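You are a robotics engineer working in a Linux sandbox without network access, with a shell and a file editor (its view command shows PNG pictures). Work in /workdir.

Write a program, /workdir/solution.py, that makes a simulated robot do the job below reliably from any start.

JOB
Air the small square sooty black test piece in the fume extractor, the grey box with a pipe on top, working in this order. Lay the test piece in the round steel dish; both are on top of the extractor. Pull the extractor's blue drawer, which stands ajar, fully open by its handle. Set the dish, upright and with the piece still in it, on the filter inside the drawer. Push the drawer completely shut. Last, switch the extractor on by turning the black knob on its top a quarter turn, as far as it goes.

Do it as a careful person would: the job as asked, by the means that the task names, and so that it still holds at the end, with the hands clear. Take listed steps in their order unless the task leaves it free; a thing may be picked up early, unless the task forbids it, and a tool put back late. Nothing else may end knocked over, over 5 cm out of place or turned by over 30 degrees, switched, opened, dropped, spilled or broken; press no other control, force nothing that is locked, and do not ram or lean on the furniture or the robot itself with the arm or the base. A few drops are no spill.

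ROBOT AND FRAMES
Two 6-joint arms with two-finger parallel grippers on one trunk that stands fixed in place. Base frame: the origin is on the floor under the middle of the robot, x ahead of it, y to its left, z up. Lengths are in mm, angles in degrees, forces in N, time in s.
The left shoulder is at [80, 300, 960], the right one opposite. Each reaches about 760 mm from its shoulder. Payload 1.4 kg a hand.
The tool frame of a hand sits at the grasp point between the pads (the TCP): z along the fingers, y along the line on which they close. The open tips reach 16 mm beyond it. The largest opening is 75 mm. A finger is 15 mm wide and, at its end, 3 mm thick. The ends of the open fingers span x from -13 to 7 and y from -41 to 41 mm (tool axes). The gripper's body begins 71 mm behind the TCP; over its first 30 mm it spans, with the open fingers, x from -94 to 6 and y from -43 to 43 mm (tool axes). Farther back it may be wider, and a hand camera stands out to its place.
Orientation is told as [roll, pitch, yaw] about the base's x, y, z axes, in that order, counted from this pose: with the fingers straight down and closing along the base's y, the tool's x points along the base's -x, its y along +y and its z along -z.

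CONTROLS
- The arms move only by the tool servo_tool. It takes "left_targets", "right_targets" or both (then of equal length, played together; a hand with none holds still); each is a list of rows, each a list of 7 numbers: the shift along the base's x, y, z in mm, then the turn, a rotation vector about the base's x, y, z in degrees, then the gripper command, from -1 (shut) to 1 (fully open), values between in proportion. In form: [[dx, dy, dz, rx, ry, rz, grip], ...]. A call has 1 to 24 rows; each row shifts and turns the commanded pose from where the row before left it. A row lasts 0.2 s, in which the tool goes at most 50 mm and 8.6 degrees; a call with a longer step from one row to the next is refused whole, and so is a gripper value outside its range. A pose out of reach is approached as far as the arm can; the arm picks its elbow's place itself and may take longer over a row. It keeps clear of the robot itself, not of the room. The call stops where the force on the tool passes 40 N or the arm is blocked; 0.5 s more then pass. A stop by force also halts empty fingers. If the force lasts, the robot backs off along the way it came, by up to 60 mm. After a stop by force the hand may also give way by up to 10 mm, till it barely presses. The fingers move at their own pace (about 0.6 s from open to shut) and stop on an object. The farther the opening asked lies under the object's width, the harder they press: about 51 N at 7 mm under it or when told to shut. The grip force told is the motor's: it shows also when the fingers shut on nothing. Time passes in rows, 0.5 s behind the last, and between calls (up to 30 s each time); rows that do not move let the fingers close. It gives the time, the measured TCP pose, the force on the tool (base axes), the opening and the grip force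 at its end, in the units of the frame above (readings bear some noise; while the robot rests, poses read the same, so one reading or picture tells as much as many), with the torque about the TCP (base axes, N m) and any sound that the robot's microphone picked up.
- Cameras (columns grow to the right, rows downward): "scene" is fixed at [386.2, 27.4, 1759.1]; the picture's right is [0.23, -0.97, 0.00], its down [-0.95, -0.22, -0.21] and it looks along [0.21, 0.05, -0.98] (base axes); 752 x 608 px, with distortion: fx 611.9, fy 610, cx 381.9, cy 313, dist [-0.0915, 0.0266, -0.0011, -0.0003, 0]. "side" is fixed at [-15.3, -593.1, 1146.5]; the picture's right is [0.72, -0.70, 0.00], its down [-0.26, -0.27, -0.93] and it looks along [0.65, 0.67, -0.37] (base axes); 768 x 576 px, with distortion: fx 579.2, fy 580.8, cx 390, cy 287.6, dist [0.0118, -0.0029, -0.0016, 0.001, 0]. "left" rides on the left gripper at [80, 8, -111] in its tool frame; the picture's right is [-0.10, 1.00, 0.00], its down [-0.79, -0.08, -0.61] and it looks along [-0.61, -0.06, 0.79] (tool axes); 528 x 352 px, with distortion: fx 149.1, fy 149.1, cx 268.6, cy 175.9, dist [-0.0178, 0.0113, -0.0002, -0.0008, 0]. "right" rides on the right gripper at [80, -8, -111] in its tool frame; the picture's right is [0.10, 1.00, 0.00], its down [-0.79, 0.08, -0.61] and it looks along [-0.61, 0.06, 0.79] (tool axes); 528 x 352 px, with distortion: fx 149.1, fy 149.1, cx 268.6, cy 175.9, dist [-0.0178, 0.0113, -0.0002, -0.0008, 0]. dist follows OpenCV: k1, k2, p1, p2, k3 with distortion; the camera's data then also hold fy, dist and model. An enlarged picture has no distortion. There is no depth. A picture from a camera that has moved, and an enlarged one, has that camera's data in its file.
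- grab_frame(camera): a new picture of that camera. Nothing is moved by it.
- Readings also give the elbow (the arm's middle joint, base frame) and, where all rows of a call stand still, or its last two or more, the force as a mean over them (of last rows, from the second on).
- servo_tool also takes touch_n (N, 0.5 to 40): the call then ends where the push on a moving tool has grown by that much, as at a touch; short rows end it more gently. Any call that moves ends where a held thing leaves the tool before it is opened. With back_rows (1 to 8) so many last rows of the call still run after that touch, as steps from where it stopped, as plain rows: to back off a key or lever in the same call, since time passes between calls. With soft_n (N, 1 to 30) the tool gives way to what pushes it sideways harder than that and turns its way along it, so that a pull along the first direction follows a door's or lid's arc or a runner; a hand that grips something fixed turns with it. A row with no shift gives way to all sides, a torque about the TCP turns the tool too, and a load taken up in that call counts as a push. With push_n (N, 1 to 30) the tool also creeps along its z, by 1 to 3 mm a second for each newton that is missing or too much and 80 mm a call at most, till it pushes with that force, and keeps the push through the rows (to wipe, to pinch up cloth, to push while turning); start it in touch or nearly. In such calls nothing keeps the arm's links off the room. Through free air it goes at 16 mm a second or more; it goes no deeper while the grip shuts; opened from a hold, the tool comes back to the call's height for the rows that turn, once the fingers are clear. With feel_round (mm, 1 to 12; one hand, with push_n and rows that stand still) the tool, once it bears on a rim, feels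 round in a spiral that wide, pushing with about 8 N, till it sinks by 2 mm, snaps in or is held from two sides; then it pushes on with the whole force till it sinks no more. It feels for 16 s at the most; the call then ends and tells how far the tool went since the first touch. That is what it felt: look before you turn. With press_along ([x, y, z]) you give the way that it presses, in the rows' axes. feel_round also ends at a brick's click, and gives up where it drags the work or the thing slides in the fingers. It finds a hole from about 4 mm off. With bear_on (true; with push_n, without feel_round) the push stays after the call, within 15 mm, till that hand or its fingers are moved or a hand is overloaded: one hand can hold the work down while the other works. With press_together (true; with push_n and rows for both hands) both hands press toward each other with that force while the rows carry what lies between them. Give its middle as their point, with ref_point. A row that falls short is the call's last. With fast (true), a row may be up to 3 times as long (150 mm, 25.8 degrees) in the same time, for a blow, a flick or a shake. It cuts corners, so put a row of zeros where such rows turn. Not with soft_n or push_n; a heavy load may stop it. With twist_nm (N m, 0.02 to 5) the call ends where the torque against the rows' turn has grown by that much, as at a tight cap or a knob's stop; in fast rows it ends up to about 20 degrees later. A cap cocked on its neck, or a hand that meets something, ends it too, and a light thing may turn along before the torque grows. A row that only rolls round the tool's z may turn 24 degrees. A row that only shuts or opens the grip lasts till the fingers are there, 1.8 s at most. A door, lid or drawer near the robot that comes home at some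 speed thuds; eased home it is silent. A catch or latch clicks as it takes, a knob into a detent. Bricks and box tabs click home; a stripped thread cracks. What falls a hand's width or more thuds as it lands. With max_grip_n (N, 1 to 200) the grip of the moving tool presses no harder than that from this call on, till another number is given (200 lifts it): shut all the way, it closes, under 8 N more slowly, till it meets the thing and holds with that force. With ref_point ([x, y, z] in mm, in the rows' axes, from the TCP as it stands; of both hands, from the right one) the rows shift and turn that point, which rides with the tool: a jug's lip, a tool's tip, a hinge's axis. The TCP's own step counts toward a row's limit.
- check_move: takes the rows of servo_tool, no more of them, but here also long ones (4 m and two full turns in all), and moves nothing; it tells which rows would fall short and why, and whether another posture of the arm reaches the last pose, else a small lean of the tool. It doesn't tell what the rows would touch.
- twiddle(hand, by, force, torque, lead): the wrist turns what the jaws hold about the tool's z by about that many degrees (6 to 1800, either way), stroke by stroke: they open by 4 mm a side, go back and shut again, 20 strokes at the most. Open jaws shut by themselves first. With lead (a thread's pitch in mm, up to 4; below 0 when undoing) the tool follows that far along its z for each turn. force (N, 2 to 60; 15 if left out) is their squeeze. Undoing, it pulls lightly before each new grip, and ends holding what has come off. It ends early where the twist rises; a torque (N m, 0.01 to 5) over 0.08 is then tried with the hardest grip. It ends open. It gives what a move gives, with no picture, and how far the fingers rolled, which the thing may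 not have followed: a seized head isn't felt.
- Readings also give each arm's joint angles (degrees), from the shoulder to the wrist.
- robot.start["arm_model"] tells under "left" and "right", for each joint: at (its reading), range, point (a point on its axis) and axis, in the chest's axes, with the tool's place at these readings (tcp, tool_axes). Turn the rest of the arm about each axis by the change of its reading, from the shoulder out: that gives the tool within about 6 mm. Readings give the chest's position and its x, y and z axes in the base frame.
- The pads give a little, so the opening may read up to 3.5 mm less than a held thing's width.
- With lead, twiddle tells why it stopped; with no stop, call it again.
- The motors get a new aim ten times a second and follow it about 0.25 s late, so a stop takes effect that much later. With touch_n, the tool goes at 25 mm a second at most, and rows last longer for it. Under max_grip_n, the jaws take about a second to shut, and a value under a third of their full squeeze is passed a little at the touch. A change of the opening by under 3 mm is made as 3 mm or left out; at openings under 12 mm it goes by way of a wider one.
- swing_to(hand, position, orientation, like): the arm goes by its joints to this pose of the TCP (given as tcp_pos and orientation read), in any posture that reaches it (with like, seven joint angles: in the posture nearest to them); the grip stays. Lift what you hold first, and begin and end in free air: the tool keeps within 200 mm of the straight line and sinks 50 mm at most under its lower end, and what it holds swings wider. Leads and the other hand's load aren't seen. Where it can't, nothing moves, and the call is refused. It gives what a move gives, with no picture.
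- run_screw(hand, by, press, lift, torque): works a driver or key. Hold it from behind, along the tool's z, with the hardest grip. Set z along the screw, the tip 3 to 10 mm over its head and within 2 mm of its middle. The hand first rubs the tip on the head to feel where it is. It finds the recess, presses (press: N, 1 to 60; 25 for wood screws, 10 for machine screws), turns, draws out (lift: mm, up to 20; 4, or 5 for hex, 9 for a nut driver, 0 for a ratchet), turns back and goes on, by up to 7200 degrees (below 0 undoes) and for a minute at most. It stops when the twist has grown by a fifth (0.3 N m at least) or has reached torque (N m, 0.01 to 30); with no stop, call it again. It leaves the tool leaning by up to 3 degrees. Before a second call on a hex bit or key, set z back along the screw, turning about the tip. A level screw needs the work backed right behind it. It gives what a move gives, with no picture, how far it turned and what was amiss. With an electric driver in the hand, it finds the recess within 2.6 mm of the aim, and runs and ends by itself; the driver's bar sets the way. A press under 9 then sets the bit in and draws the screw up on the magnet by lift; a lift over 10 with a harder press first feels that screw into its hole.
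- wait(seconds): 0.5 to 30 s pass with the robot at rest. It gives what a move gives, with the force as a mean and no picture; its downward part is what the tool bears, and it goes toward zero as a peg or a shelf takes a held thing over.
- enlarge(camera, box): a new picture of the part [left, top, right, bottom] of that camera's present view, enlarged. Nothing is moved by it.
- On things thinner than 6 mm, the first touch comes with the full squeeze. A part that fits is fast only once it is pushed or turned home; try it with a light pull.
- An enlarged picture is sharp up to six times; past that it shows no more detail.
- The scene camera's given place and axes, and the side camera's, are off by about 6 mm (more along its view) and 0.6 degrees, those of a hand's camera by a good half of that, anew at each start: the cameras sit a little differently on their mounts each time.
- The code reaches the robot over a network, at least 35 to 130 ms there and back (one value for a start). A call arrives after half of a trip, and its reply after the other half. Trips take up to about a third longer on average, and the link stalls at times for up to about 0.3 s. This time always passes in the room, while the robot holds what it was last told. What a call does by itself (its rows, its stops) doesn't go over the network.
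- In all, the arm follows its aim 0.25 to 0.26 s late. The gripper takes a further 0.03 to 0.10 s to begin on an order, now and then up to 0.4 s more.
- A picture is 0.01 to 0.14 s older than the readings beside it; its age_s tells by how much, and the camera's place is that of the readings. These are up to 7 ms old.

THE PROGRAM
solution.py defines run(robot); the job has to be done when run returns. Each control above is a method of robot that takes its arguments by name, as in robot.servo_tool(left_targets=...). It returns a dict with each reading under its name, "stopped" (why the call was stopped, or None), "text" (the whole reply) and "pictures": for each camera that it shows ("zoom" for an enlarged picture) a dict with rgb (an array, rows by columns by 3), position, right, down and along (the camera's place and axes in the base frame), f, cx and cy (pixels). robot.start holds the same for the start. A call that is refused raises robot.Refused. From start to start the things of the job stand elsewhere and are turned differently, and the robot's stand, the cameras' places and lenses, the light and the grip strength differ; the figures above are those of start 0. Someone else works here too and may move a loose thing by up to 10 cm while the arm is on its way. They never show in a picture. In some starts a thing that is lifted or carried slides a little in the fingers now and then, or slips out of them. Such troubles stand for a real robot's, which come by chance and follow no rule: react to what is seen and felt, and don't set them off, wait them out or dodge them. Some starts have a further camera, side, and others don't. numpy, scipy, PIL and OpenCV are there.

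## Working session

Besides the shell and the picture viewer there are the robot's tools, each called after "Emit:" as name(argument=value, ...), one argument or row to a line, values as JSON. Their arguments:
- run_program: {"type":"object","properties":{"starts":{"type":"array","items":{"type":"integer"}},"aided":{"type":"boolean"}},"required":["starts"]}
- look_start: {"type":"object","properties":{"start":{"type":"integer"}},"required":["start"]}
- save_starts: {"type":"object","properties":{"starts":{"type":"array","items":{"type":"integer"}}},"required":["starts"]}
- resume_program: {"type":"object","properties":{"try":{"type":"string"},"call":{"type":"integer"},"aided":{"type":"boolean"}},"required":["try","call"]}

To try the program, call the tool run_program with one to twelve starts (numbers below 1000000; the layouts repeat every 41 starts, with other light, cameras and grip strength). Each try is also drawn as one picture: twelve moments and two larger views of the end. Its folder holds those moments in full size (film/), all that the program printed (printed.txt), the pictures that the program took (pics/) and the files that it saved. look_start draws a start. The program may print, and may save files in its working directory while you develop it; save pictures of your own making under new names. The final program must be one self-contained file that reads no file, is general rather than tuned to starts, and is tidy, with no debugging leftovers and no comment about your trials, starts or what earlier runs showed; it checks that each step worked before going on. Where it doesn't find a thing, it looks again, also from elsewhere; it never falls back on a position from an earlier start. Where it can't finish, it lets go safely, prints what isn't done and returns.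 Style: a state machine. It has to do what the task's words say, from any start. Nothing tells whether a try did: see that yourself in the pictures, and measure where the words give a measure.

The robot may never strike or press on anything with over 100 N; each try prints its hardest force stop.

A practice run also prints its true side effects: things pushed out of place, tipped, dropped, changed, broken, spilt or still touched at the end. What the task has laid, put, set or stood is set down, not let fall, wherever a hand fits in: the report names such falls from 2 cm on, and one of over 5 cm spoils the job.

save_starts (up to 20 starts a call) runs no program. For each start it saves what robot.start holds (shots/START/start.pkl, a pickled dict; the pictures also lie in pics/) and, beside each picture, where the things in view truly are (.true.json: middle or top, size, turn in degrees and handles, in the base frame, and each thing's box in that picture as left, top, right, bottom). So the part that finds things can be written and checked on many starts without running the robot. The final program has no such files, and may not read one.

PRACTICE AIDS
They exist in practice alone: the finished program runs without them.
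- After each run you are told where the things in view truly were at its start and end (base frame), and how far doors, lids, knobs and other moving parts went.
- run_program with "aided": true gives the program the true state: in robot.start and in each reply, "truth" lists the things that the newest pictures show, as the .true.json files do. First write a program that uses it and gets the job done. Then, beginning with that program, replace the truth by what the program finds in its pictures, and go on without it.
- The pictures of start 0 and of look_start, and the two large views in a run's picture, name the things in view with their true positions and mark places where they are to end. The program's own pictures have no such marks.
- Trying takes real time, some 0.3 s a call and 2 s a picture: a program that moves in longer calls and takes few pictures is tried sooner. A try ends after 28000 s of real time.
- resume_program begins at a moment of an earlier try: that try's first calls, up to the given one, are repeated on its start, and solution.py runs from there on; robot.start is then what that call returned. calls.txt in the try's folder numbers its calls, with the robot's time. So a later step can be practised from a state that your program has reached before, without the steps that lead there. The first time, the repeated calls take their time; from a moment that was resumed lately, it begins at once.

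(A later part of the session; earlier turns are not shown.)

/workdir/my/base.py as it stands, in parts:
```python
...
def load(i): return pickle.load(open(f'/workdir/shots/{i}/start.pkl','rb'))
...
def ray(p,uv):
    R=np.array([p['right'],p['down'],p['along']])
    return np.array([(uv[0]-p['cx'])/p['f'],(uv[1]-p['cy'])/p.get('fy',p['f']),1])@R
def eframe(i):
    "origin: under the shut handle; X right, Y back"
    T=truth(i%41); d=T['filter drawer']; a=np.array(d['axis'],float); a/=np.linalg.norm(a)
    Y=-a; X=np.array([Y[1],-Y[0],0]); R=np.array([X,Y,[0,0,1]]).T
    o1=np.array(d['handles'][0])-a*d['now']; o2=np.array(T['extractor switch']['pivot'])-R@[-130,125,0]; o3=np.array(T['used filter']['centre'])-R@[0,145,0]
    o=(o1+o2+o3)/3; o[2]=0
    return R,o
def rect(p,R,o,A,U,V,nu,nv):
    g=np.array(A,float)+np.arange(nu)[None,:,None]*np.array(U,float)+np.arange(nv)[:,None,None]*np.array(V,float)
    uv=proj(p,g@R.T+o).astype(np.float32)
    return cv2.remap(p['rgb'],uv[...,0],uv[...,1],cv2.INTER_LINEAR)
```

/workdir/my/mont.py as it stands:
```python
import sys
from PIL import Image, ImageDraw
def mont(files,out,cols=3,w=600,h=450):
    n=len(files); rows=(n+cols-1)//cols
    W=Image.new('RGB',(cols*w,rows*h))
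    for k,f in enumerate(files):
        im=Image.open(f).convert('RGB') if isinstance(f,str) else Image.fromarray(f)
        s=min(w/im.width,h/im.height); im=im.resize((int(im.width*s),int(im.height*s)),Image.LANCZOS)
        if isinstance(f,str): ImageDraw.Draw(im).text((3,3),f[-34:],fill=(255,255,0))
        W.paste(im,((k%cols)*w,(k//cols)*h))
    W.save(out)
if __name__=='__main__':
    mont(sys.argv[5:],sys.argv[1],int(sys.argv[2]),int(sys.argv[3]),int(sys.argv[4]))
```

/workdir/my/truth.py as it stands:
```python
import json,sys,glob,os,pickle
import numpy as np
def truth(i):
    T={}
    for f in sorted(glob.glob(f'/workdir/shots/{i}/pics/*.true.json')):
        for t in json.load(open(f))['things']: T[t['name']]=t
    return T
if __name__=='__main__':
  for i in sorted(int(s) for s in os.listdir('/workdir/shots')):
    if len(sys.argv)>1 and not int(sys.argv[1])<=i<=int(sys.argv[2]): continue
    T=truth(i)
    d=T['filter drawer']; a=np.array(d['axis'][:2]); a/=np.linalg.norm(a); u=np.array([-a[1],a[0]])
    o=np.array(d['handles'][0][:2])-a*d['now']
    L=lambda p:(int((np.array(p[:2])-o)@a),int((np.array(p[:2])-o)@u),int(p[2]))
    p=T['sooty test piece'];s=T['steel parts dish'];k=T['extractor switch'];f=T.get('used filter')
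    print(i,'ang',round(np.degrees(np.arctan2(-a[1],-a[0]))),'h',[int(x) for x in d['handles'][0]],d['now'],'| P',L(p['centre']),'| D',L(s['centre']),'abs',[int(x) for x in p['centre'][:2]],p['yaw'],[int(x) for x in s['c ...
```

View /workdir/my/s.png

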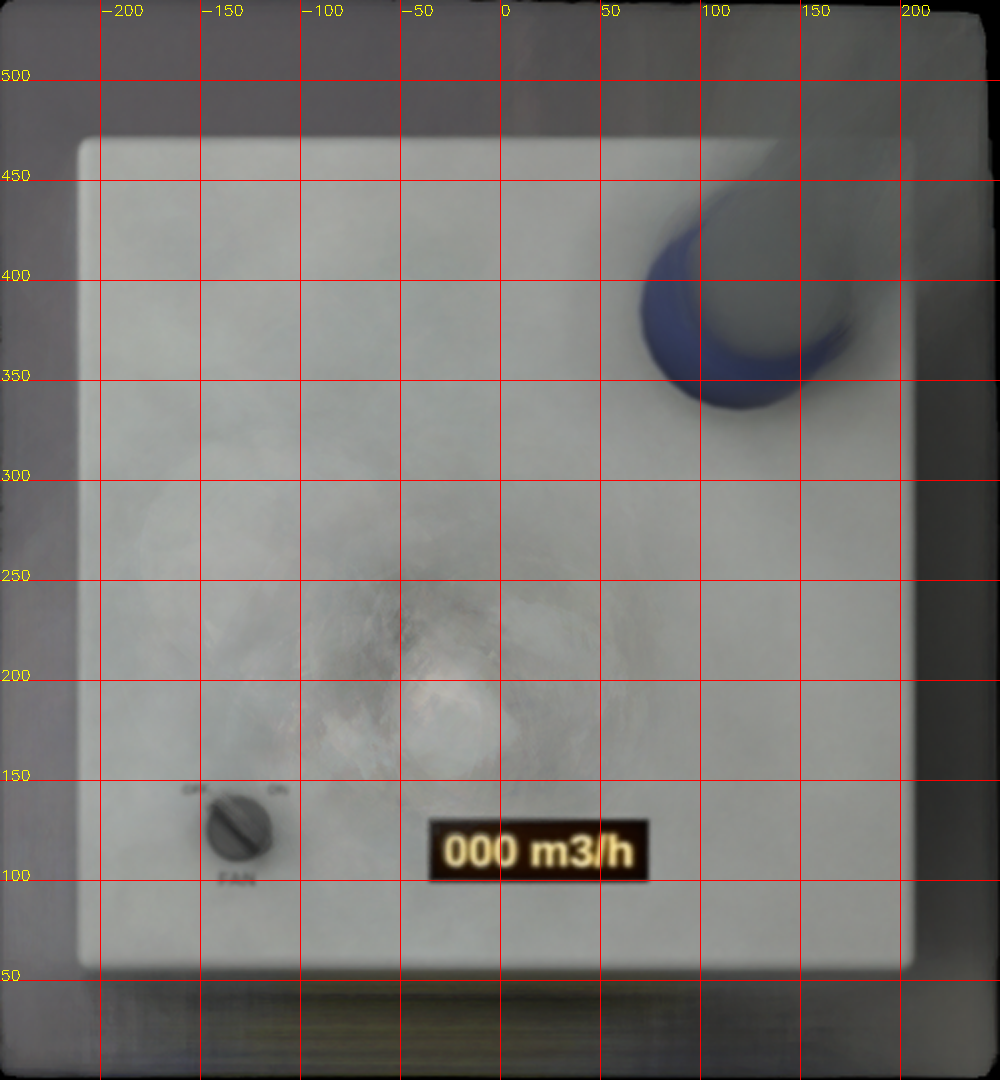

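```bash
cd /workdir; cat >> my/base.py <<'E'
def etop(i):
    R,o=eframe(i); return R,o+R@[0,265,800]
def gridview(p,R,o,A,U,V,ur,vr,s,step,lab=1):
    U=np.array(U,float);V=np.array(V,float)
    im=rect(p,R,o,np.array(A)+U*ur[0]+V*vr[1],U/s,-V/s,int((ur[1]-ur[0])*s),int((vr[1]-vr[0])*s))
    im=(255*(im/255.)**0.6).astype(np.uint8); ov=im.copy()
    for u in range(int(np.ceil(ur[0]/step))*step,ur[1],step):
        x=int((u-ur[0])*s); cv2.line(ov,(x,0),(x,9999),(255,0,0),1); cv2.putText(ov,str(u),(x,12),0,.4,(255,255,0)); cv2.putText(im,str(u),(x,12),0,.4,(255,255,0))
    for v in range(int(np.ceil(vr[0]/step))*step,vr[1],step):
        y=int((vr[1]-v)*s); cv2.line(ov,(0,y),(9999,y),(255,0,0),1); cv2.putText(ov,str(v),(0,y),0,.4,(255,255,0)); cv2.putText(im,str(v),(0,y),0,.4,(255,255,0))
    return cv2.addWeighted(im,.6,ov,.4,0)
E
cat > my/m2.py <<'E'
from base import *
Z=[r['pictures']['zoom'] for r in pickle.load(open('runs/004_start0/zooms.pkl','rb'))]
R,o=etop(0)
a=gridview(Z[3],R,o,[0,-210,0],[1,0,0],[0,0,1],(-240,240),(-140,20),2,20)
b=gridview(Z[3],R,o,[0,-285,0],[1,0,0],[0,0,1],(-240,240),(-290,-80),2,20)
# hand, side on
Rt=Rot.from_euler('xyz',[-0.9,0.2,-53.7],degrees=True).as_matrix()@np.diag([-1,1,-1])
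c=gridview(Z[11],Rt,np.array([396.5,-244.5,882.2]),[0,0,0],[-1,0,0],[0,0,-1],(-130,130),(-40,230),2.7,20)
im=np.zeros((740,960+c.shape[1],3),np.uint8); im[:,:960]=np.vstack([a,b]); im[:c.shape[0],960:]=c
cv2.imwrite('my/s.png',im[...,::-1])
p=load(0)['pictures']['scene']
for uv in [(520,375),(580,455)]:
    r=ray(p,uv); 
    for z in (0,100): print(z,(p['position']+r*(z-p['position'][2])/r[2]-o)@R)
E
python3 my/m2.py
```

```text
0 [ 238.63713676 -384.32519054 -800.        ]
100 [ 213.32772538 -382.22102421 -700.        ]
0 [ 253.25733554 -658.40226033 -800.        ]
100 [ 227.11680604 -640.7175659  -700.        ]
```

View /workdir/my/s.png

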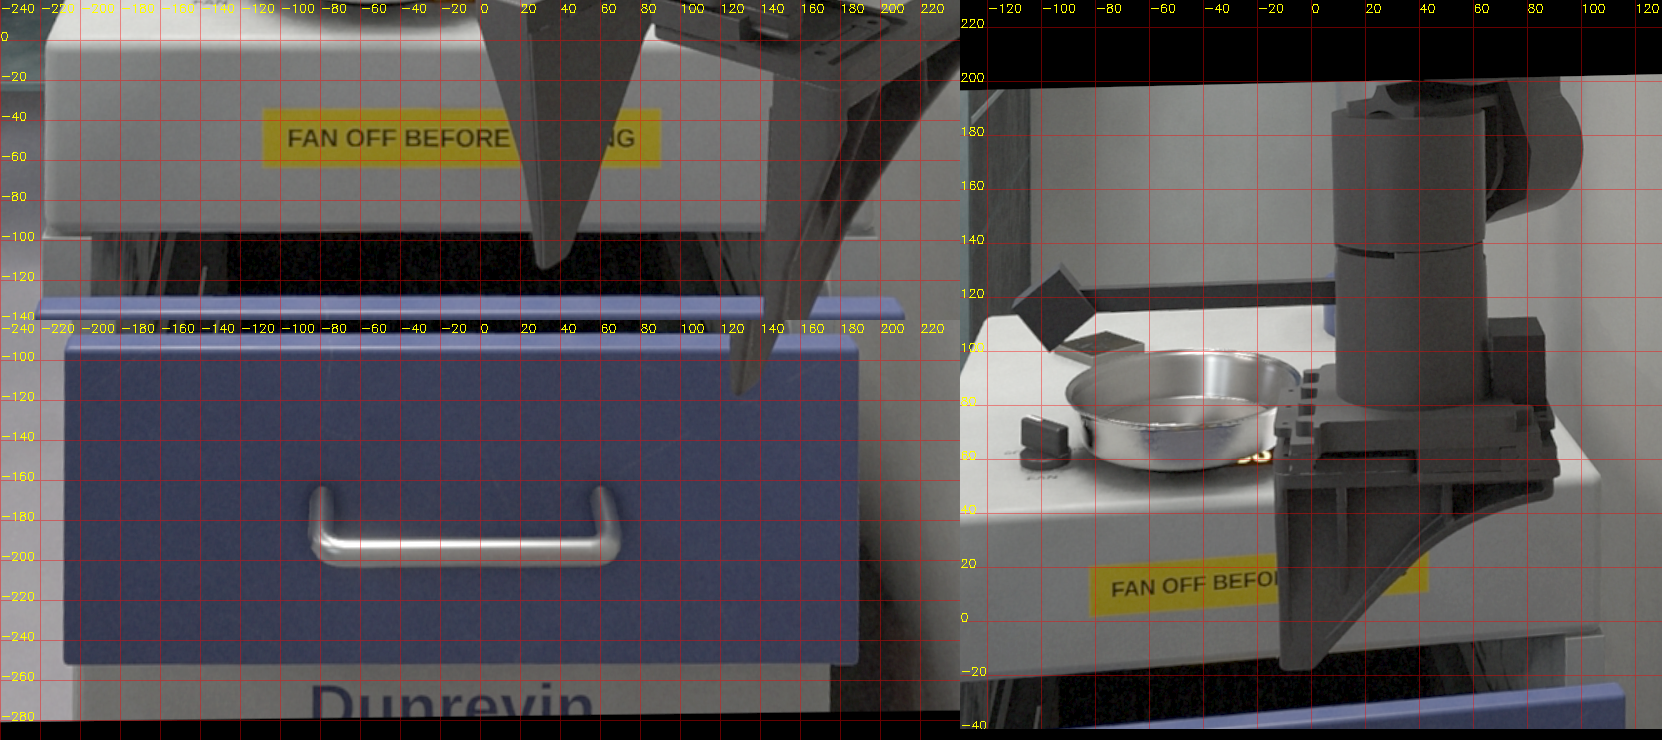

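```bash
cd /workdir; mkdir -p src; cat > src/kin0.py <<'E'
import numpy as np
from scipy.spatial.transform import Rotation as Rot
FINGERS_DOWN=np.diag([-1.,1,-1])
BASES={'left':np.array([60.,300,960]),'right':np.array([60.,-300,960])}
SH,UP,FORE,BEND,LINK=20.,264.,252.2,13.75,74.
WRIST=np.array([-44.,0,-166.2])
def rot(seq,*a): return Rot.from_euler(seq,a if len(a)>1 else a[0],degrees=True).as_matrix()
def pose(R=np.eye(3),p=(0,0,0)):
    T=np.eye(4); T[:3,:3]=R; T[:3,3]=p; return T
def fk(side,q):
    h=np.radians(q[0]); out=np.array([np.cos(h),np.sin(h),0]); up=np.array([0,0,1.])
    pts=[BASES[side]+SH*out]
    for L,a in((UP,q[1]),(FORE,q[1]+q[2]-BEND),(LINK,q[1]+q[2]+q[3])):
        pts.append(pts[-1]+L*(np.sin(np.radians(a))*out+np.cos(np.radians(a))*up))
    R=rot('ZYX',q[0],q[1]+q[2]+q[3]-180,q[4])@rot('Z',q[5])@FINGERS_DOWN
    return pose(R,pts[-1]-R@WRIST),np.array(pts)
def ik(side,T):
    R=T[:3,:3]; w=T[:3,3]+R@WRIST-BASES[side]
    h=np.degrees(np.arctan2(w[1],w[0]))
    p,q5,q6=Rot.from_matrix(rot('Z',-h)@R@FINGERS_DOWN).as_euler('YXZ',degrees=True)
    s=np.radians(p+180); r=np.hypot(w[0],w[1])-SH-LINK*np.sin(s); z=w[2]-LINK*np.cos(s)
    c=(r*r+z*z-UP**2-FORE**2)/(2*UP*FORE)
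    if abs(c)>1: return None
    e=np.arccos(c); q2=np.degrees(np.arctan2(r,z)-np.arctan2(FORE*np.sin(e),UP+FORE*np.cos(e))); q3=np.degrees(e)+BEND
    return np.array([h,q2,q3,p+180-q2-q3,q5,q6])
def rq(r,side):
    j=np.array(r[side+'_joint angles']); s=1 if side=='left' else -1
    return np.array([-s*j[0],j[1],j[3],j[4],s*(j[5]-90),s*j[6]])
def rT(r,side): return pose(rot('xyz',*r[side+'_orientation'])@FINGERS_DOWN,r[side+'_tcp_pos'])
def aim(p,az,tilt,roll=0): return pose(rot('ZYZ',az,-tilt,roll)@FINGERS_DOWN,p)
def rows_to(side,q0,q1,g):
    n=1
    while True:
        Ts=[fk(side,q0+(q1-q0)*k/n)[0] for k in range(n+1)]
        rows=np.array([[*(b[:3,3]-a[:3,3]),*Rot.from_matrix(b[:3,:3]@a[:3,:3].T).as_rotvec(degrees=True),g] for a,b in zip(Ts,Ts[1:])])
        if np.linalg.norm(rows[:,:3],axis=1).max()<30 and np.linalg.norm(rows[:,3:6],axis=1).max()<8: return rows.tolist()
        n+=1
E
cat src/kin0.py > solution.py; cat >> solution.py <<'E'
import pickle
def run(robot):
    np.set_printoptions(precision=1,suppress=True,linewidth=200)
    T={t['name']:t for t in robot.start['truth']}
    P=np.array(T['sooty test piece']['centre']);D=np.array(T['steel parts dish']['centre']);K=np.array(T['extractor switch']['centre'])
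    side='left'; q=rq(robot.start,side); out=[]
    def at(X,z,daz,tilt,roll=0,back=0):
        v=X-BASES[side]; az=np.degrees(np.arctan2(v[1],v[0])); u=np.array([*v[:2]/np.hypot(*v[:2]),0])
        for b in range(back,400,5):
            qq=ik(side,aim(np.array([X[0],X[1],z])-b*u,az+daz,tilt,roll))
            if qq is not None and qq[2]>36 and abs(qq[3])<85: return qq
    T0=rT(robot.start,side)
    goals=[at(T0[:3,3],980,0,30),at(K,1000,0,20),at(D,1000,0,30,0,80),at(D,1000,0,45,0,0),at(P,980,0,35,0,60),at(P,900,0,45,0,60),at(P,890,0,45),at(P,910,0,50,-55),at(P,910,0,50,55),at(P,900,30,40),at(D,900,-30,40),at(D,900,0,45),at(D,900,30,40),at(K,900,0,10,80),at(K,900,0,10,0),at(K,900,0,10,-80),at(K,900,40,30),at(K,1000,0,20)]
    for g in goals:
        rows=rows_to(side,q,g,1); q=g
        for k in range(0,len(rows),24): r=robot.servo_tool(left_targets=rows[k:k+24])
        r2=robot.wait(seconds=0.5)
        print(g,'dq',rq(r,side)-g,'dp',rT(r,side)[:3,3]-fk(side,g)[0][:3,3],'late',rT(r2,side)[:3,3]-rT(r,side)[:3,3],'fk',rT(r2,side)[:3,3]-fk(side,rq(r2,side))[0][:3,3],r2['left_mean force'],r['stopped'])
        a=robot.grab_frame(camera=side)['pictures'][side]; b=robot.enlarge(camera=side,box=[114,40,414,240])['pictures']['zoom']
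        out.append((r2,a,b))
    pickle.dump(out,open('data.pkl','wb'))
E
```

```text
(no output)
```

Emit:
run_program(
  starts=[0,4,15,7],
  aided=true,
)

```text
start 0: the program ran to its end; ended at 62 s after 72 calls; force stops 0; side effects: none; picture: runs/005_start0/film.png
truly, at the start (base frame, mm): sooty test piece middle [761.0, 263.0, 804.0], turned -6.0 degrees; steel parts dish middle [655.0, 67.0, 821.0], turned -40.0 degrees; filter drawer middle [617.0, -33.0, 607.0], slid to 60.0 (shut 0.0, open 300.0); used filter middle [693.0, 42.0, 584.0], turned -45.0 degrees; extractor switch middle [587.0, 121.0, 811.0], turned to 0.0 degrees (shut 0.0, open 90.0); fire extinguisher middle [225.0, -580.0, 809.0], turned -135.0 degrees
truly, at the end (base frame, mm): sooty test piece middle [761.0, 263.0, 804.0], turned -6.0 degrees; steel parts dish middle [655.0, 67.0, 821.0], turned -40.0 degrees; filter drawer middle [617.0, -33.0, 607.0], slid to 60.0 (shut 0.0, open 300.0); used filter middle [693.0, 42.0, 584.0], turned -45.0 degrees; extractor switch middle [587.0, 121.0, 811.0], turned to 0.0 degrees (shut 0.0, open 90.0); fire extinguisher middle [225.0, -580.0, 809.0], turned -135.0 degrees
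truly, parts that move: filter drawer slides from 0 (shut) to 300 (open) mm: 60 at the start, 60 to 60 on the way, 60 at the end; extractor switch turns from 0 (shut) to 90 (open) degrees: 0 at the start, 0 to 0 on the way, 0 at the end
7.4  66.4   0.    0. ] dq [ 0.2 -0.2 -0.1  0.5  0.1  0.2] dp [-0.6  2.6  1.9] late [0.  0.  0.2] fk [0.3 0.2 0. ] [-3.85, 1.8, -1.5] None
[-21.4  50.6  36.3  48.2   0.    0. ] dq [ 0.3 -1.4  1.4 -0.3 -0.1  0.3] dp [-2.3  3.2  5.1] late [ 0.  -0.1  0.2] fk [-0.1 -0.4  0.2] [-3.81, 1.71, -0.88] None
[-3.  48.2 40.3 56.4  0.   0. ] dq [-0.1  1.4 -2.1  0.2  0.2  0.2] dp [ 5.9 -1.1  0.2] late [-0.1  0.2 -0.6] fk [ 0.2 -0.2  0.1] [4.01, -0.68, 1.46] None
[-3.  61.2 39.3 34.4  0.  -0. ] dq [-0.1  0.1 -1.2  0.9  0.2  0.3] dp [ 1.3 -1.   6.2] late [-0.1  0.1 -0.5] fk [ 0.4 -0.3  0. ] [-1.45, -0.1, 0.71] None
[-3.  63.6 37.1 34.3  0.   0. ] dq [-0.1 -0.3 -0.7  0.8  0.2  0.3] dp [-0.3 -0.7  5.7] late [ 0.1 -0.2  0.3] fk [-0.  -0.4  0. ] [-3.27, 0.08, 0.52] None
[ -6.7  64.6  36.8  28.7   2.8 -52.7] dq [ 0.2 -0.8  0.8 -0.3 -0.1  0.4] dp [-0.9  1.5  3.3] late [0.  0.1 0.3] fk [ 0.1 -0.1  0.2] [-2.7, 0.63, 0.27] None
[ 0.6 64.6 36.8 28.7 -2.8 52.7] dq [-0.2 -0.9  1.1 -0.7  0.3 -0.4] dp [-0.2 -2.   4. ] late [-0.1  0.  -0.5] fk [ 0.1 -0.4 -0.2] [-2.56, -0.49, 0.34] None
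[-6.9 59.  40.2 46.  21.  27.2] dq [ 0.1  1.1 -0.6 -0.3 -0.2  0.5] dp [ 2.6  0.1 -7.4] late [ 0.  -0.1 -0.2] fk [ 0.5  0.  -0.1] [5.94, -0.54, -0.22] None
[-17.5  60.   38.3  46.9 -21.  -27.2] dq [ 0.2 -0.1 -0.2 -0.1  0.3  0.2] dp [2.  2.3 2.1] late [-0.1 -0.7  0.2] fk [0.3 0.1 0.5] [-6.34, 1.93, -0.79] None
[-21.4  59.8  42.1  33.1   0.    0. ] dq [ 0.3 -0.6  0.4 -0.1 -0.3 -0.2] dp [0.4 1.9 4.1] late [-0.1 -0.1  0. ] fk [-0.2 -0.6  0.1] [-4.51, 2.2, -0.16] None
[-25.3  60.   38.3  46.9  21.   27.2] dq [ 0.3 -0.6  1.5 -1.2 -0.2 -0.4] dp [ 0.6  1.9 -2. ] late [ 0.   0.2 -0.3] fk [-0.  -0.2  0.3] [3.24, -1.13, 0.65] None
[-13.8  56.   40.8  73.2  -0.9  75.1] dq [-0.3  1.7 -1.   0.5  0.4  0.1] dp [ -0.4  -1.4 -10. ] late [0.1 0.1 0.3] fk [ 0.4  0.2 -0.4] [2.18, -0.96, -1.41] None
[-18.8  55.9  39.6  74.5   0.    0. ] dq [ 0.2  0.2  0.2 -0.3  0.   0.5] dp [ 0.4  0.6 -2.5] late [-0.2  0.  -0.4] fk [-0.1 -0.3  0. ] [3.45, -0.51, 0.25] None
[-23.7  56.   40.8  73.2   0.9 -75.1] dq [ 0.3 -0.3  1.  -0.7 -0.2  0.3] dp [ 0.3  2.  -1.4] late [-0.1 -0.2  0.2] fk [-0.3 -0.4  0.1] [-2.42, 1.39, -1.0] None
[-21.9  58.2  37.5  61.4  20.   39.1] dq [-0.2 -0.3  0.4 -0.  -0.5 -0.4] dp [-1.8 -2.3  0.2] late [ 0.3  0.6 -1. ] fk [ 0.3 -0.   0.6] [2.22, -1.16, 1.13] None
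[-18.8  45.   36.8  78.2   0.    0. ] dq [-0.2  0.6  0.8 -0.9  0.2  0.6] dp [ 1.6 -2.9 -8. ] late [-0.1  0.3  0.5] fk [ 0.3  0.1 -0. ] [4.92, -2.29, 1.58] None

start 4: the program ran to its end; ended at 63 s after 72 calls; force stops 0; side effects: none; picture: runs/005_start4/film.png
truly, at the start (base frame, mm): sooty test piece middle [673.0, 221.0, 804.0], turned -91.0 degrees; steel parts dish middle [626.0, 59.0, 821.0], turned 130.0 degrees; filter drawer middle [511.0, -68.0, 607.0], slid to 60.0 (shut 0.0, open 300.0); used filter middle [587.0, 7.0, 584.0], turned -45.0 degrees; extractor switch middle [481.0, 85.0, 811.0], turned to 0.0 degrees (shut 0.0, open 90.0); fire extinguisher middle [119.0, -615.0, 809.0], turned -135.0 degrees
truly, at the end (base frame, mm): sooty test piece middle [673.0, 221.0, 804.0], turned -91.0 degrees; steel parts dish middle [626.0, 59.0, 821.0], turned 130.0 degrees; filter drawer middle [511.0, -68.0, 607.0], slid to 60.0 (shut 0.0, open 300.0); used filter middle [587.0, 7.0, 584.0], turned -45.0 degrees; extractor switch middle [481.0, 85.0, 811.0], turned to 0.0 degrees (shut 0.0, open 90.0); fire extinguisher middle [119.0, -615.0, 809.0], turned -135.0 degrees
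truly, parts that move: filter drawer slides from 0 (shut) to 300 (open) mm: 60 at the start, 60 to 60 on the way, 60 at the end; extractor switch turns from 0 (shut) to 90 (open) degrees: 0 at the start, 0 to 0 on the way, 0 at the end
.9   0.    0. ] dq [-0.1 -0.1 -0.5  0.6 -0.1 -0.1] dp [-1.5 -0.8  3.2] late [-0.1  0.3 -1.8] fk [ 0.3  0.3 -0.4] [1.45, -0.93, 1.57] None
[-23.1  48.6  39.8  46.5   0.   -0. ] dq [-0.1 -0.7  0.3  0.5  0.  -0.1] dp [-3.2 -0.5  4.4] late [0.3 0.5 0.2] fk [-0.1 -0.5  0.1] [-3.75, 1.31, -1.3] None
[-7.3 46.5 43.5 55.1  0.   0. ] dq [-0.1  0.4  0.8 -0.9  0.1 -0.1] dp [ 1.2 -0.3 -7.6] late [ 0.1  0.7 -0.2] fk [ 0.2 -0.1 -0.3] [8.18, -0.88, 1.89] None
[-7.3 36.6 83.5 14.9  0.   0. ] dq [ 0.   1.1 -0.3  0.1  0.1  0. ] dp [ 0.3  0.4 -8.3] late [-0.9 -1.   0.7] fk [ 0.2 -0.4  0.4] [6.16, -0.69, -0.01] None
[-7.3 52.3 58.3 24.3  0.   0. ] dq [-0.1 -1.   1.3 -0.5  0.1  0. ] dp [-2.   0.1  3.8] late [0.2 0.  0.4] fk [0.2 0.2 0.8] [-8.0, 1.03, -0.92] None
[-11.4  45.2  72.9  12.    3.1 -52.4] dq [ 0.   1.   0.   0.2 -0.1  0.5] dp [ -1.7   0.1 -11.4] late [0.1 0.2 0.4] fk [-0.2  0.5 -0.7] [3.47, -0.21, -1.43] None
[-3.3 45.2 72.9 12.  -3.1 52.4] dq [-0.2  0.8  0.1 -0.   0.3 -0.5] dp [-1.4 -1.6 -9.6] late [ 0.   0.1 -0.1] fk [ 0.1 -0.3  0.1] [5.23, -0.59, -0.76] None
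[-11.2  59.5  39.2  46.5  21.   27.2] dq [ 0.1 -0.5 -0.2  0.1 -0.3  0.5] dp [ 0.4 -0.5  5.5] late [ 0.  -0.3 -0.4] fk [ 0.1  0.2 -0.4] [-2.76, 0.98, 0.32] None
[-19.2  60.6  37.1  47.5 -21.  -27.2] dq [ 0.1 -0.9  1.4 -0.8  0.5  0.2] dp [0.  2.4 0.9] late [ 0.  -0.1  0.1] fk [-0.  -0.2 -0.4] [-6.31, 2.04, -1.4] None
[-23.1  51.1  58.3  25.6   0.   -0. ] dq [ 0.1  0.7 -0.3  0.4 -0.2 -0.4] dp [-0.6  1.1 -6.9] late [-0.1 -0.1 -0.3] fk [0.2 0.2 0. ] [6.51, -2.12, 0.58] None
[-26.9  60.6  37.1  47.5  21.   27.2] dq [ 0.1 -1.2  1.5 -0.8 -0.1 -0.2] dp [-0.2  1.9  3.6] late [-0.3 -0.5  0.5] fk [ 0.1 -0.3  0.2] [-7.03, 4.17, -1.15] None
[-21.6  40.   69.3  60.7  -1.   74.6] dq [-0.3  1.1 -1.   0.1  0.5 -0.2] dp [ 2.1 -2.1 -4.5] late [-0.2  0.  -0.4] fk [ 0.2 -0.2  0.7] [5.7, -2.71, 0.51] None
[-27.1  50.1  50.2  69.6   0.   -0. ] dq [ 0.2 -0.6  0.4 -0.1 -0.2  0.4] dp [-0.1  0.1  2.9] late [ 0.  -0.2  0.1] fk [ 0.3  0.3 -0.3] [-6.4, 3.43, -1.47] None
[-32.5  40.   69.3  60.7   1.  -74.6] dq [-0.1  1.2 -0.8  0.8  0.   0.4] dp [-0.9  0.4 -6.2] late [-0.3 -0.3  0. ] fk [-0.1 -0.  -0.2] [5.94, -3.43, 0.37] None
[-30.8  32.8  81.8  42.7  20.2  39.7] dq [-0.2  0.8 -0.3  0.4 -0.6 -0.5] dp [-2.1 -2.2 -5. ] late [-0.1 -0.1  0.1] fk [ 0.  -0.2  0.2] [3.76, -2.64, 0.58] None
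[-27.1  41.   43.9  75.1   0.   -0. ] dq [-0.2 -1.4  2.1 -1.4  0.5  0.4] dp [-1.5 -0.7  1.4] late [0.2 0.2 0. ] fk [ 0.  -0.2 -0.3] [-6.23, 2.69, -3.08] None

start 15: the program ran to its end; ended at 59 s after 72 calls; force stops 0; side effects: none; picture: runs/005_start15/film.png
truly, at the start (base frame, mm): sooty test piece middle [442.0, 661.0, 804.0], turned 75.0 degrees; steel parts dish middle [522.0, 520.0, 821.0], turned -13.0 degrees; filter drawer middle [510.0, 363.0, 607.0], slid to 60.0 (shut 0.0, open 300.0); used filter middle [510.0, 470.0, 584.0], turned 0.0 degrees; extractor switch middle [380.0, 450.0, 811.0], turned to 0.0 degrees (shut 0.0, open 90.0); fire extinguisher middle [619.0, -301.0, 809.0], turned -90.0 degrees
truly, at the end (base frame, mm): sooty test piece middle [442.0, 661.0, 804.0], turned 75.0 degrees; steel parts dish middle [522.0, 520.0, 821.0], turned -13.0 degrees; filter drawer middle [510.0, 363.0, 607.0], slid to 60.0 (shut 0.0, open 300.0); used filter middle [510.0, 470.0, 584.0], turned 0.0 degrees; extractor switch middle [380.0, 450.0, 811.0], turned to 0.0 degrees (shut 0.0, open 90.0); fire extinguisher middle [619.0, -301.0, 809.0], turned -90.0 degrees
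truly, parts that move: filter drawer slides from 0 (shut) to 300 (open) mm: 60 at the start, 60 to 60 on the way, 60 at the end; extractor switch turns from 0 (shut) to 90 (open) degrees: 0 at the start, 0 to 0 on the way, 0 at the end
e
[25.5 17.2 82.5 50.3  0.   0. ] dq [ 0.  -0.3  0.1  0.6  0.   0. ] dp [-3.  -0.9  0.8] late [ 0.2 -0.2  0.1] fk [ 0.1 -0.1  0.2] [-3.56, -1.31, -1.74] None
[25.5 22.4 82.  30.6  0.   0. ] dq [ 0.1 -0.8  0.7  0.3 -0.1 -0.2] dp [-4.3 -1.1  1.6] late [-0.2  0.4 -0.3] fk [-0.2  0.2 -0.3] [-4.47, -1.86, -1.55] None
[43.4 20.3 84.7 40.   0.   0. ] dq [-0.2  0.8  0.1 -0.5 -0.1 -0.1] dp [ 2.1  0.  -6.2] late [-0.2  0.2 -0.1] fk [ 0.1 -0.3 -0.4] [2.7, 1.9, -0.39] None
[ 43.4  17.7 112.1   5.2   0.    0. ] dq [ 0.   0.7  0.1 -0.3  0.   0.1] dp [ 0.2 -0.1 -5.6] late [-0.2 -0.6 -0.6] fk [-0.2  0.2 -0.2] [3.8, 3.28, -0.33] None
[43.4 30.5 95.8  8.7  0.   0. ] dq [ 0.  -0.8  1.6 -1.3 -0.1  0. ] dp [-1.8 -1.6  0. ] late [0.6 0.2 1.2] fk [ 0.1 -0.   0.1] [-4.17, -4.2, -0.28] None
[ 38.4  25.7 104.9  -0.5   3.8 -51.8] dq [ 0.4  1.3 -0.9  0.5 -0.3  0.5] dp [-0.1  2.7 -6.6] late [ 0.2 -0.7 -0.2] fk [ 0.1 -0.  -0. ] [4.04, 3.28, -0.5] None
[ 48.4  25.7 104.9  -0.5  -3.8  51.8] dq [-0.2  0.8 -0.2 -0.2  0.1 -0.1] dp [ 1.3 -0.2 -5.5] late [0.1 0.  0.2] fk [ 0.1 -0.1 -0.2] [1.37, 0.84, -1.11] None
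[38.9 36.2 80.5 28.6 21.4 27.8] dq [ 0.  -0.6  0.7 -0.5 -0.2  0.4] dp [-0.3 -0.3  1.6] late [ 0.1 -0.1  0.2] fk [-0.3  0.3 -0.1] [-4.57, -3.33, -0.4] None
[ 30.1  33.1  85.5  26.8 -21.4 -27.9] dq [ 0.2  0.8  0.4 -0.7  0.2  0.1] dp [-1.1  2.2 -8.2] late [ 0.  -0.1  0.2] fk [ 0.1 -0.1  0.2] [2.41, 1.61, -0.44] None
[25.5 26.8 98.9  9.2  0.   0. ] dq [ 0.2  0.8 -0.1  0.2 -0.5 -0.3] dp [-1.   0.9 -5.7] late [-0.6 -0.4 -1.1] fk [-0.   0.2 -0.1] [4.86, 2.7, -0.41] None
[20.8 33.1 85.5 26.8 21.4 27.9] dq [ 0.3 -0.8  0.8 -0.7 -0.5 -0.3] dp [-1.2  1.   2.2] late [ 0.1 -0.1  0.2] fk [-0.1 -0.2 -0.5] [-5.17, -1.32, -0.65] None
[ 32.5  13.7 108.2  48.2  -1.3  72.7] dq [-0.3  0.3  0.1 -0.4  0.6 -0.1] dp [ 0.5  0.  -2.5] late [-0.1  0.  -0.2] fk [ 0.1  0.3 -0.2] [3.49, 1.58, 0.17] None
[25.1 20.2 98.2 51.6  0.   0. ] dq [ 0.1 -0.7  0.7 -0.3  0.   0.4] dp [-1.3 -0.2  0.7] late [ 0.1 -0.2  0.1] fk [-0.  -0.1 -0.1] [-2.47, -0.64, -0.49] None
[ 17.7  13.7 108.2  48.2   1.3 -72.7] dq [ 0.2  1.1 -0.4  0.  -0.1  0.5] dp [ 0.7  1.3 -4.3] late [-0.1 -0.1 -0.1] fk [0.4 0.1 0.2] [3.63, 1.41, 0.2] None
[ 19.9   7.8 116.2  33.9  20.8  41.1] dq [-0.1  0.4 -0.2  0.3 -0.2 -0.1] dp [ 0.3 -1.8 -2.2] late [-0.2  0.2  0. ] fk [ 0.1  0.1 -0.2] [2.72, 0.79, -0.54] None
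[25.1  9.  90.2 60.8  0.   0. ] dq [-0.3 -0.3  0.7 -0.6  0.1  0.5] dp [ 0.9 -2.3 -1.5] late [0.  0.1 0. ] fk [ 0.3 -0.2 -0.1] [-2.56, -1.44, -1.96] None

start 7: the program ran to its end; ended at 61 s after 72 calls; force stops 0; side effects: none; picture: runs/005_start7/film.png
truly, at the start (base frame, mm): sooty test piece middle [653.0, 251.0, 804.0], turned -158.0 degrees; steel parts dish middle [682.0, 83.0, 821.0], turned 120.0 degrees; filter drawer middle [582.0, -68.0, 607.0], slid to 60.0 (shut 0.0, open 300.0); used filter middle [658.0, 7.0, 584.0], turned -45.0 degrees; extractor switch middle [552.0, 85.0, 811.0], turned to 0.0 degrees (shut 0.0, open 90.0); fire extinguisher middle [190.0, -615.0, 809.0], turned -135.0 degrees
truly, at the end (base frame, mm): sooty test piece middle [653.0, 251.0, 804.0], turned -158.0 degrees; steel parts dish middle [682.0, 83.0, 821.0], turned 120.0 degrees; filter drawer middle [582.0, -68.0, 607.0], slid to 60.0 (shut 0.0, open 300.0); used filter middle [658.0, 7.0, 584.0], turned -45.0 degrees; extractor switch middle [552.0, 85.0, 811.0], turned to 0.0 degrees (shut 0.0, open 90.0); fire extinguisher middle [190.0, -615.0, 809.0], turned -135.0 degrees
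truly, parts that move: filter drawer slides from 0 (shut) to 300 (open) mm: 60 at the start, 60 to 60 on the way, 60 at the end; extractor switch turns from 0 (shut) to 90 (open) degrees: 0 at the start, 0 to 0 on the way, 0 at the end
[-19.2  46.   37.7  66.3   0.    0. ] dq [-0.3 -0.7  0.3  0.1  0.2  0. ] dp [-2.1 -1.2  4.4] late [ 0.   0.3 -0.2] fk [ 0.1  0.3 -0. ] [1.3, -0.85, 1.67] None
[-19.2  50.5  36.5  48.1   0.    0. ] dq [-0.2 -0.1  0.1 -0.2  0.2  0.1] dp [-0.3 -1.8  0.3] late [-0.5  0.4 -1.7] fk [ 0.2 -0.1  0.3] [3.29, -1.49, 1.21] None
[-4.7 38.3 57.6 49.2  0.   0. ] dq [-0.1  0.8 -0.5 -0.1 -0.1 -0.1] dp [ 2. -1. -5.] late [-0.6  0.1 -0.9] fk [ 0.1  0.2 -0.2] [5.11, -0.48, 1.0] None
[-4.7 31.6 91.5 11.8  0.   0. ] dq [-0.1  0.9 -0.4  0.6  0.1 -0. ] dp [-0.3 -0.6 -5.9] late [-1.  -0.2 -0.4] fk [-0.1 -0.5 -0.2] [5.92, -0.91, -0.47] None
[-4.7 45.9 69.9 19.2  0.   0. ] dq [-0.1 -0.9  1.  -0.5  0.1  0. ] dp [-1.7 -1.1  3.8] late [0.1 0.1 0.2] fk [ 0.  -0.3 -0.6] [-6.74, 0.43, -0.43] None
[ -9.   39.8  82.2   8.1   3.3 -52.3] dq [ 0.1  0.9 -0.3  0.5 -0.4  0.6] dp [-1.3  0.3 -8.9] late [ 0.   0.  -0.2] fk [ 0.4  0.5 -0. ] [4.46, -0.25, -0.95] None
[-0.5 39.8 82.2  8.1 -3.3 52.3] dq [-0.1  0.6  0.1  0.  -0.  -0.5] dp [-1.5 -0.8 -7.5] late [0.1 0.  0.2] fk [ 0.1  0.5 -0.4] [2.08, -0.34, -0.92] None
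[-8.7 55.9 46.  43.3 21.  27.3] dq [ 0.3 -0.9  0.5 -0.3 -0.5  0.3] dp [0.4 0.6 5.3] late [0.  0.1 0.1] fk [ 0.  -0.2 -0.5] [-5.67, 1.36, -0.8] None
[-15.4  59.9  38.5  46.8 -21.  -27.2] dq [ 0.3 -0.8  0.6 -0.5  0.2  0.6] dp [1.  2.2 4.5] late [ 0.  -0.2  0.2] fk [0.1 0.3 0. ] [-7.59, 1.84, -1.28] None
[-19.2  62.2  37.6  35.3   0.    0. ] dq [ 0.2 -1.2  0.8  0.  -0.6 -0.4] dp [-0.9  2.1  6.4] late [ 0.  -0.1  0.1] fk [ 0.2  0.3 -0.4] [-4.23, 1.8, -0.07] None
[-23.1  59.9  38.5  46.8  21.   27.2] dq [ 0.2  0.9  0.8 -0.7 -0.5 -0.5] dp [ -0.7   1.3 -13.5] late [-0.4  0.   3.2] fk [ 0.1  0.4 -0.7] [8.87, -3.66, 0.28] None
[-18.7  56.2  40.5  73.3  -0.9  75.1] dq [-0.2 -0.1  1.5 -1.2  0.3 -0.1] dp [-0.7 -0.8 -5.8] late [-0.1  0.  -0.3] fk [0.2 0.4 0. ] [4.98, -2.15, 0.43] None
[-23.6  56.1  39.3  74.6   0.   -0. ] dq [0.2 0.  0.  0.1 0.  0.5] dp [ 0.4  0.8 -0.3] late [-0.2  0.  -0.3] fk [ 0.1 -0.3 -0.3] [4.2, -1.26, 1.18] None
[-28.6  56.2  40.5  73.3   0.9 -75.1] dq [ 0.1  0.1 -0.6  0.6 -0.2  0.3] dp [-0.4  0.6  1.3] late [ 0.1 -0.1  0.2] fk [ 0.2  0.3 -0. ] [-4.44, 2.53, -1.36] None
[-26.9  50.1  52.6  54.5  20.1  39.2] dq [-0.1  1.  -0.6  0.6 -0.5 -0. ] dp [-1.9 -1.4 -7.1] late [ 0.   0.3 -0.4] fk [ 0.3  0.3 -0.2] [6.44, -3.69, 0.62] None
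[-23.6  45.2  36.4  78.3   0.    0. ] dq [-0.2  0.5  0.7 -0.5  0.4  0.3] dp [ 0.6 -1.5 -6.9] late [0. 0. 0.] fk [ 0.2 -0.5 -0.3] [6.19, -3.09, 2.18] None
```

```bash
cd /workdir; python3 -c "
import sys; sys.path.insert(0,'my')
from mont import mont; import pickle
ims=[]
for s,ks in((0,(1,3,6)),(4,(3,6,11)),(15,(2,14,11))):
    D=pickle.load(open(f'runs/005_start{s}/data.pkl','rb'))
    ims+=[D[k][1]['rgb'] for k in ks]
ims[-1]=D[11][2]['rgb']
mont(ims,'my/s.png',3,528,352)"
```

```text
(no output)
```

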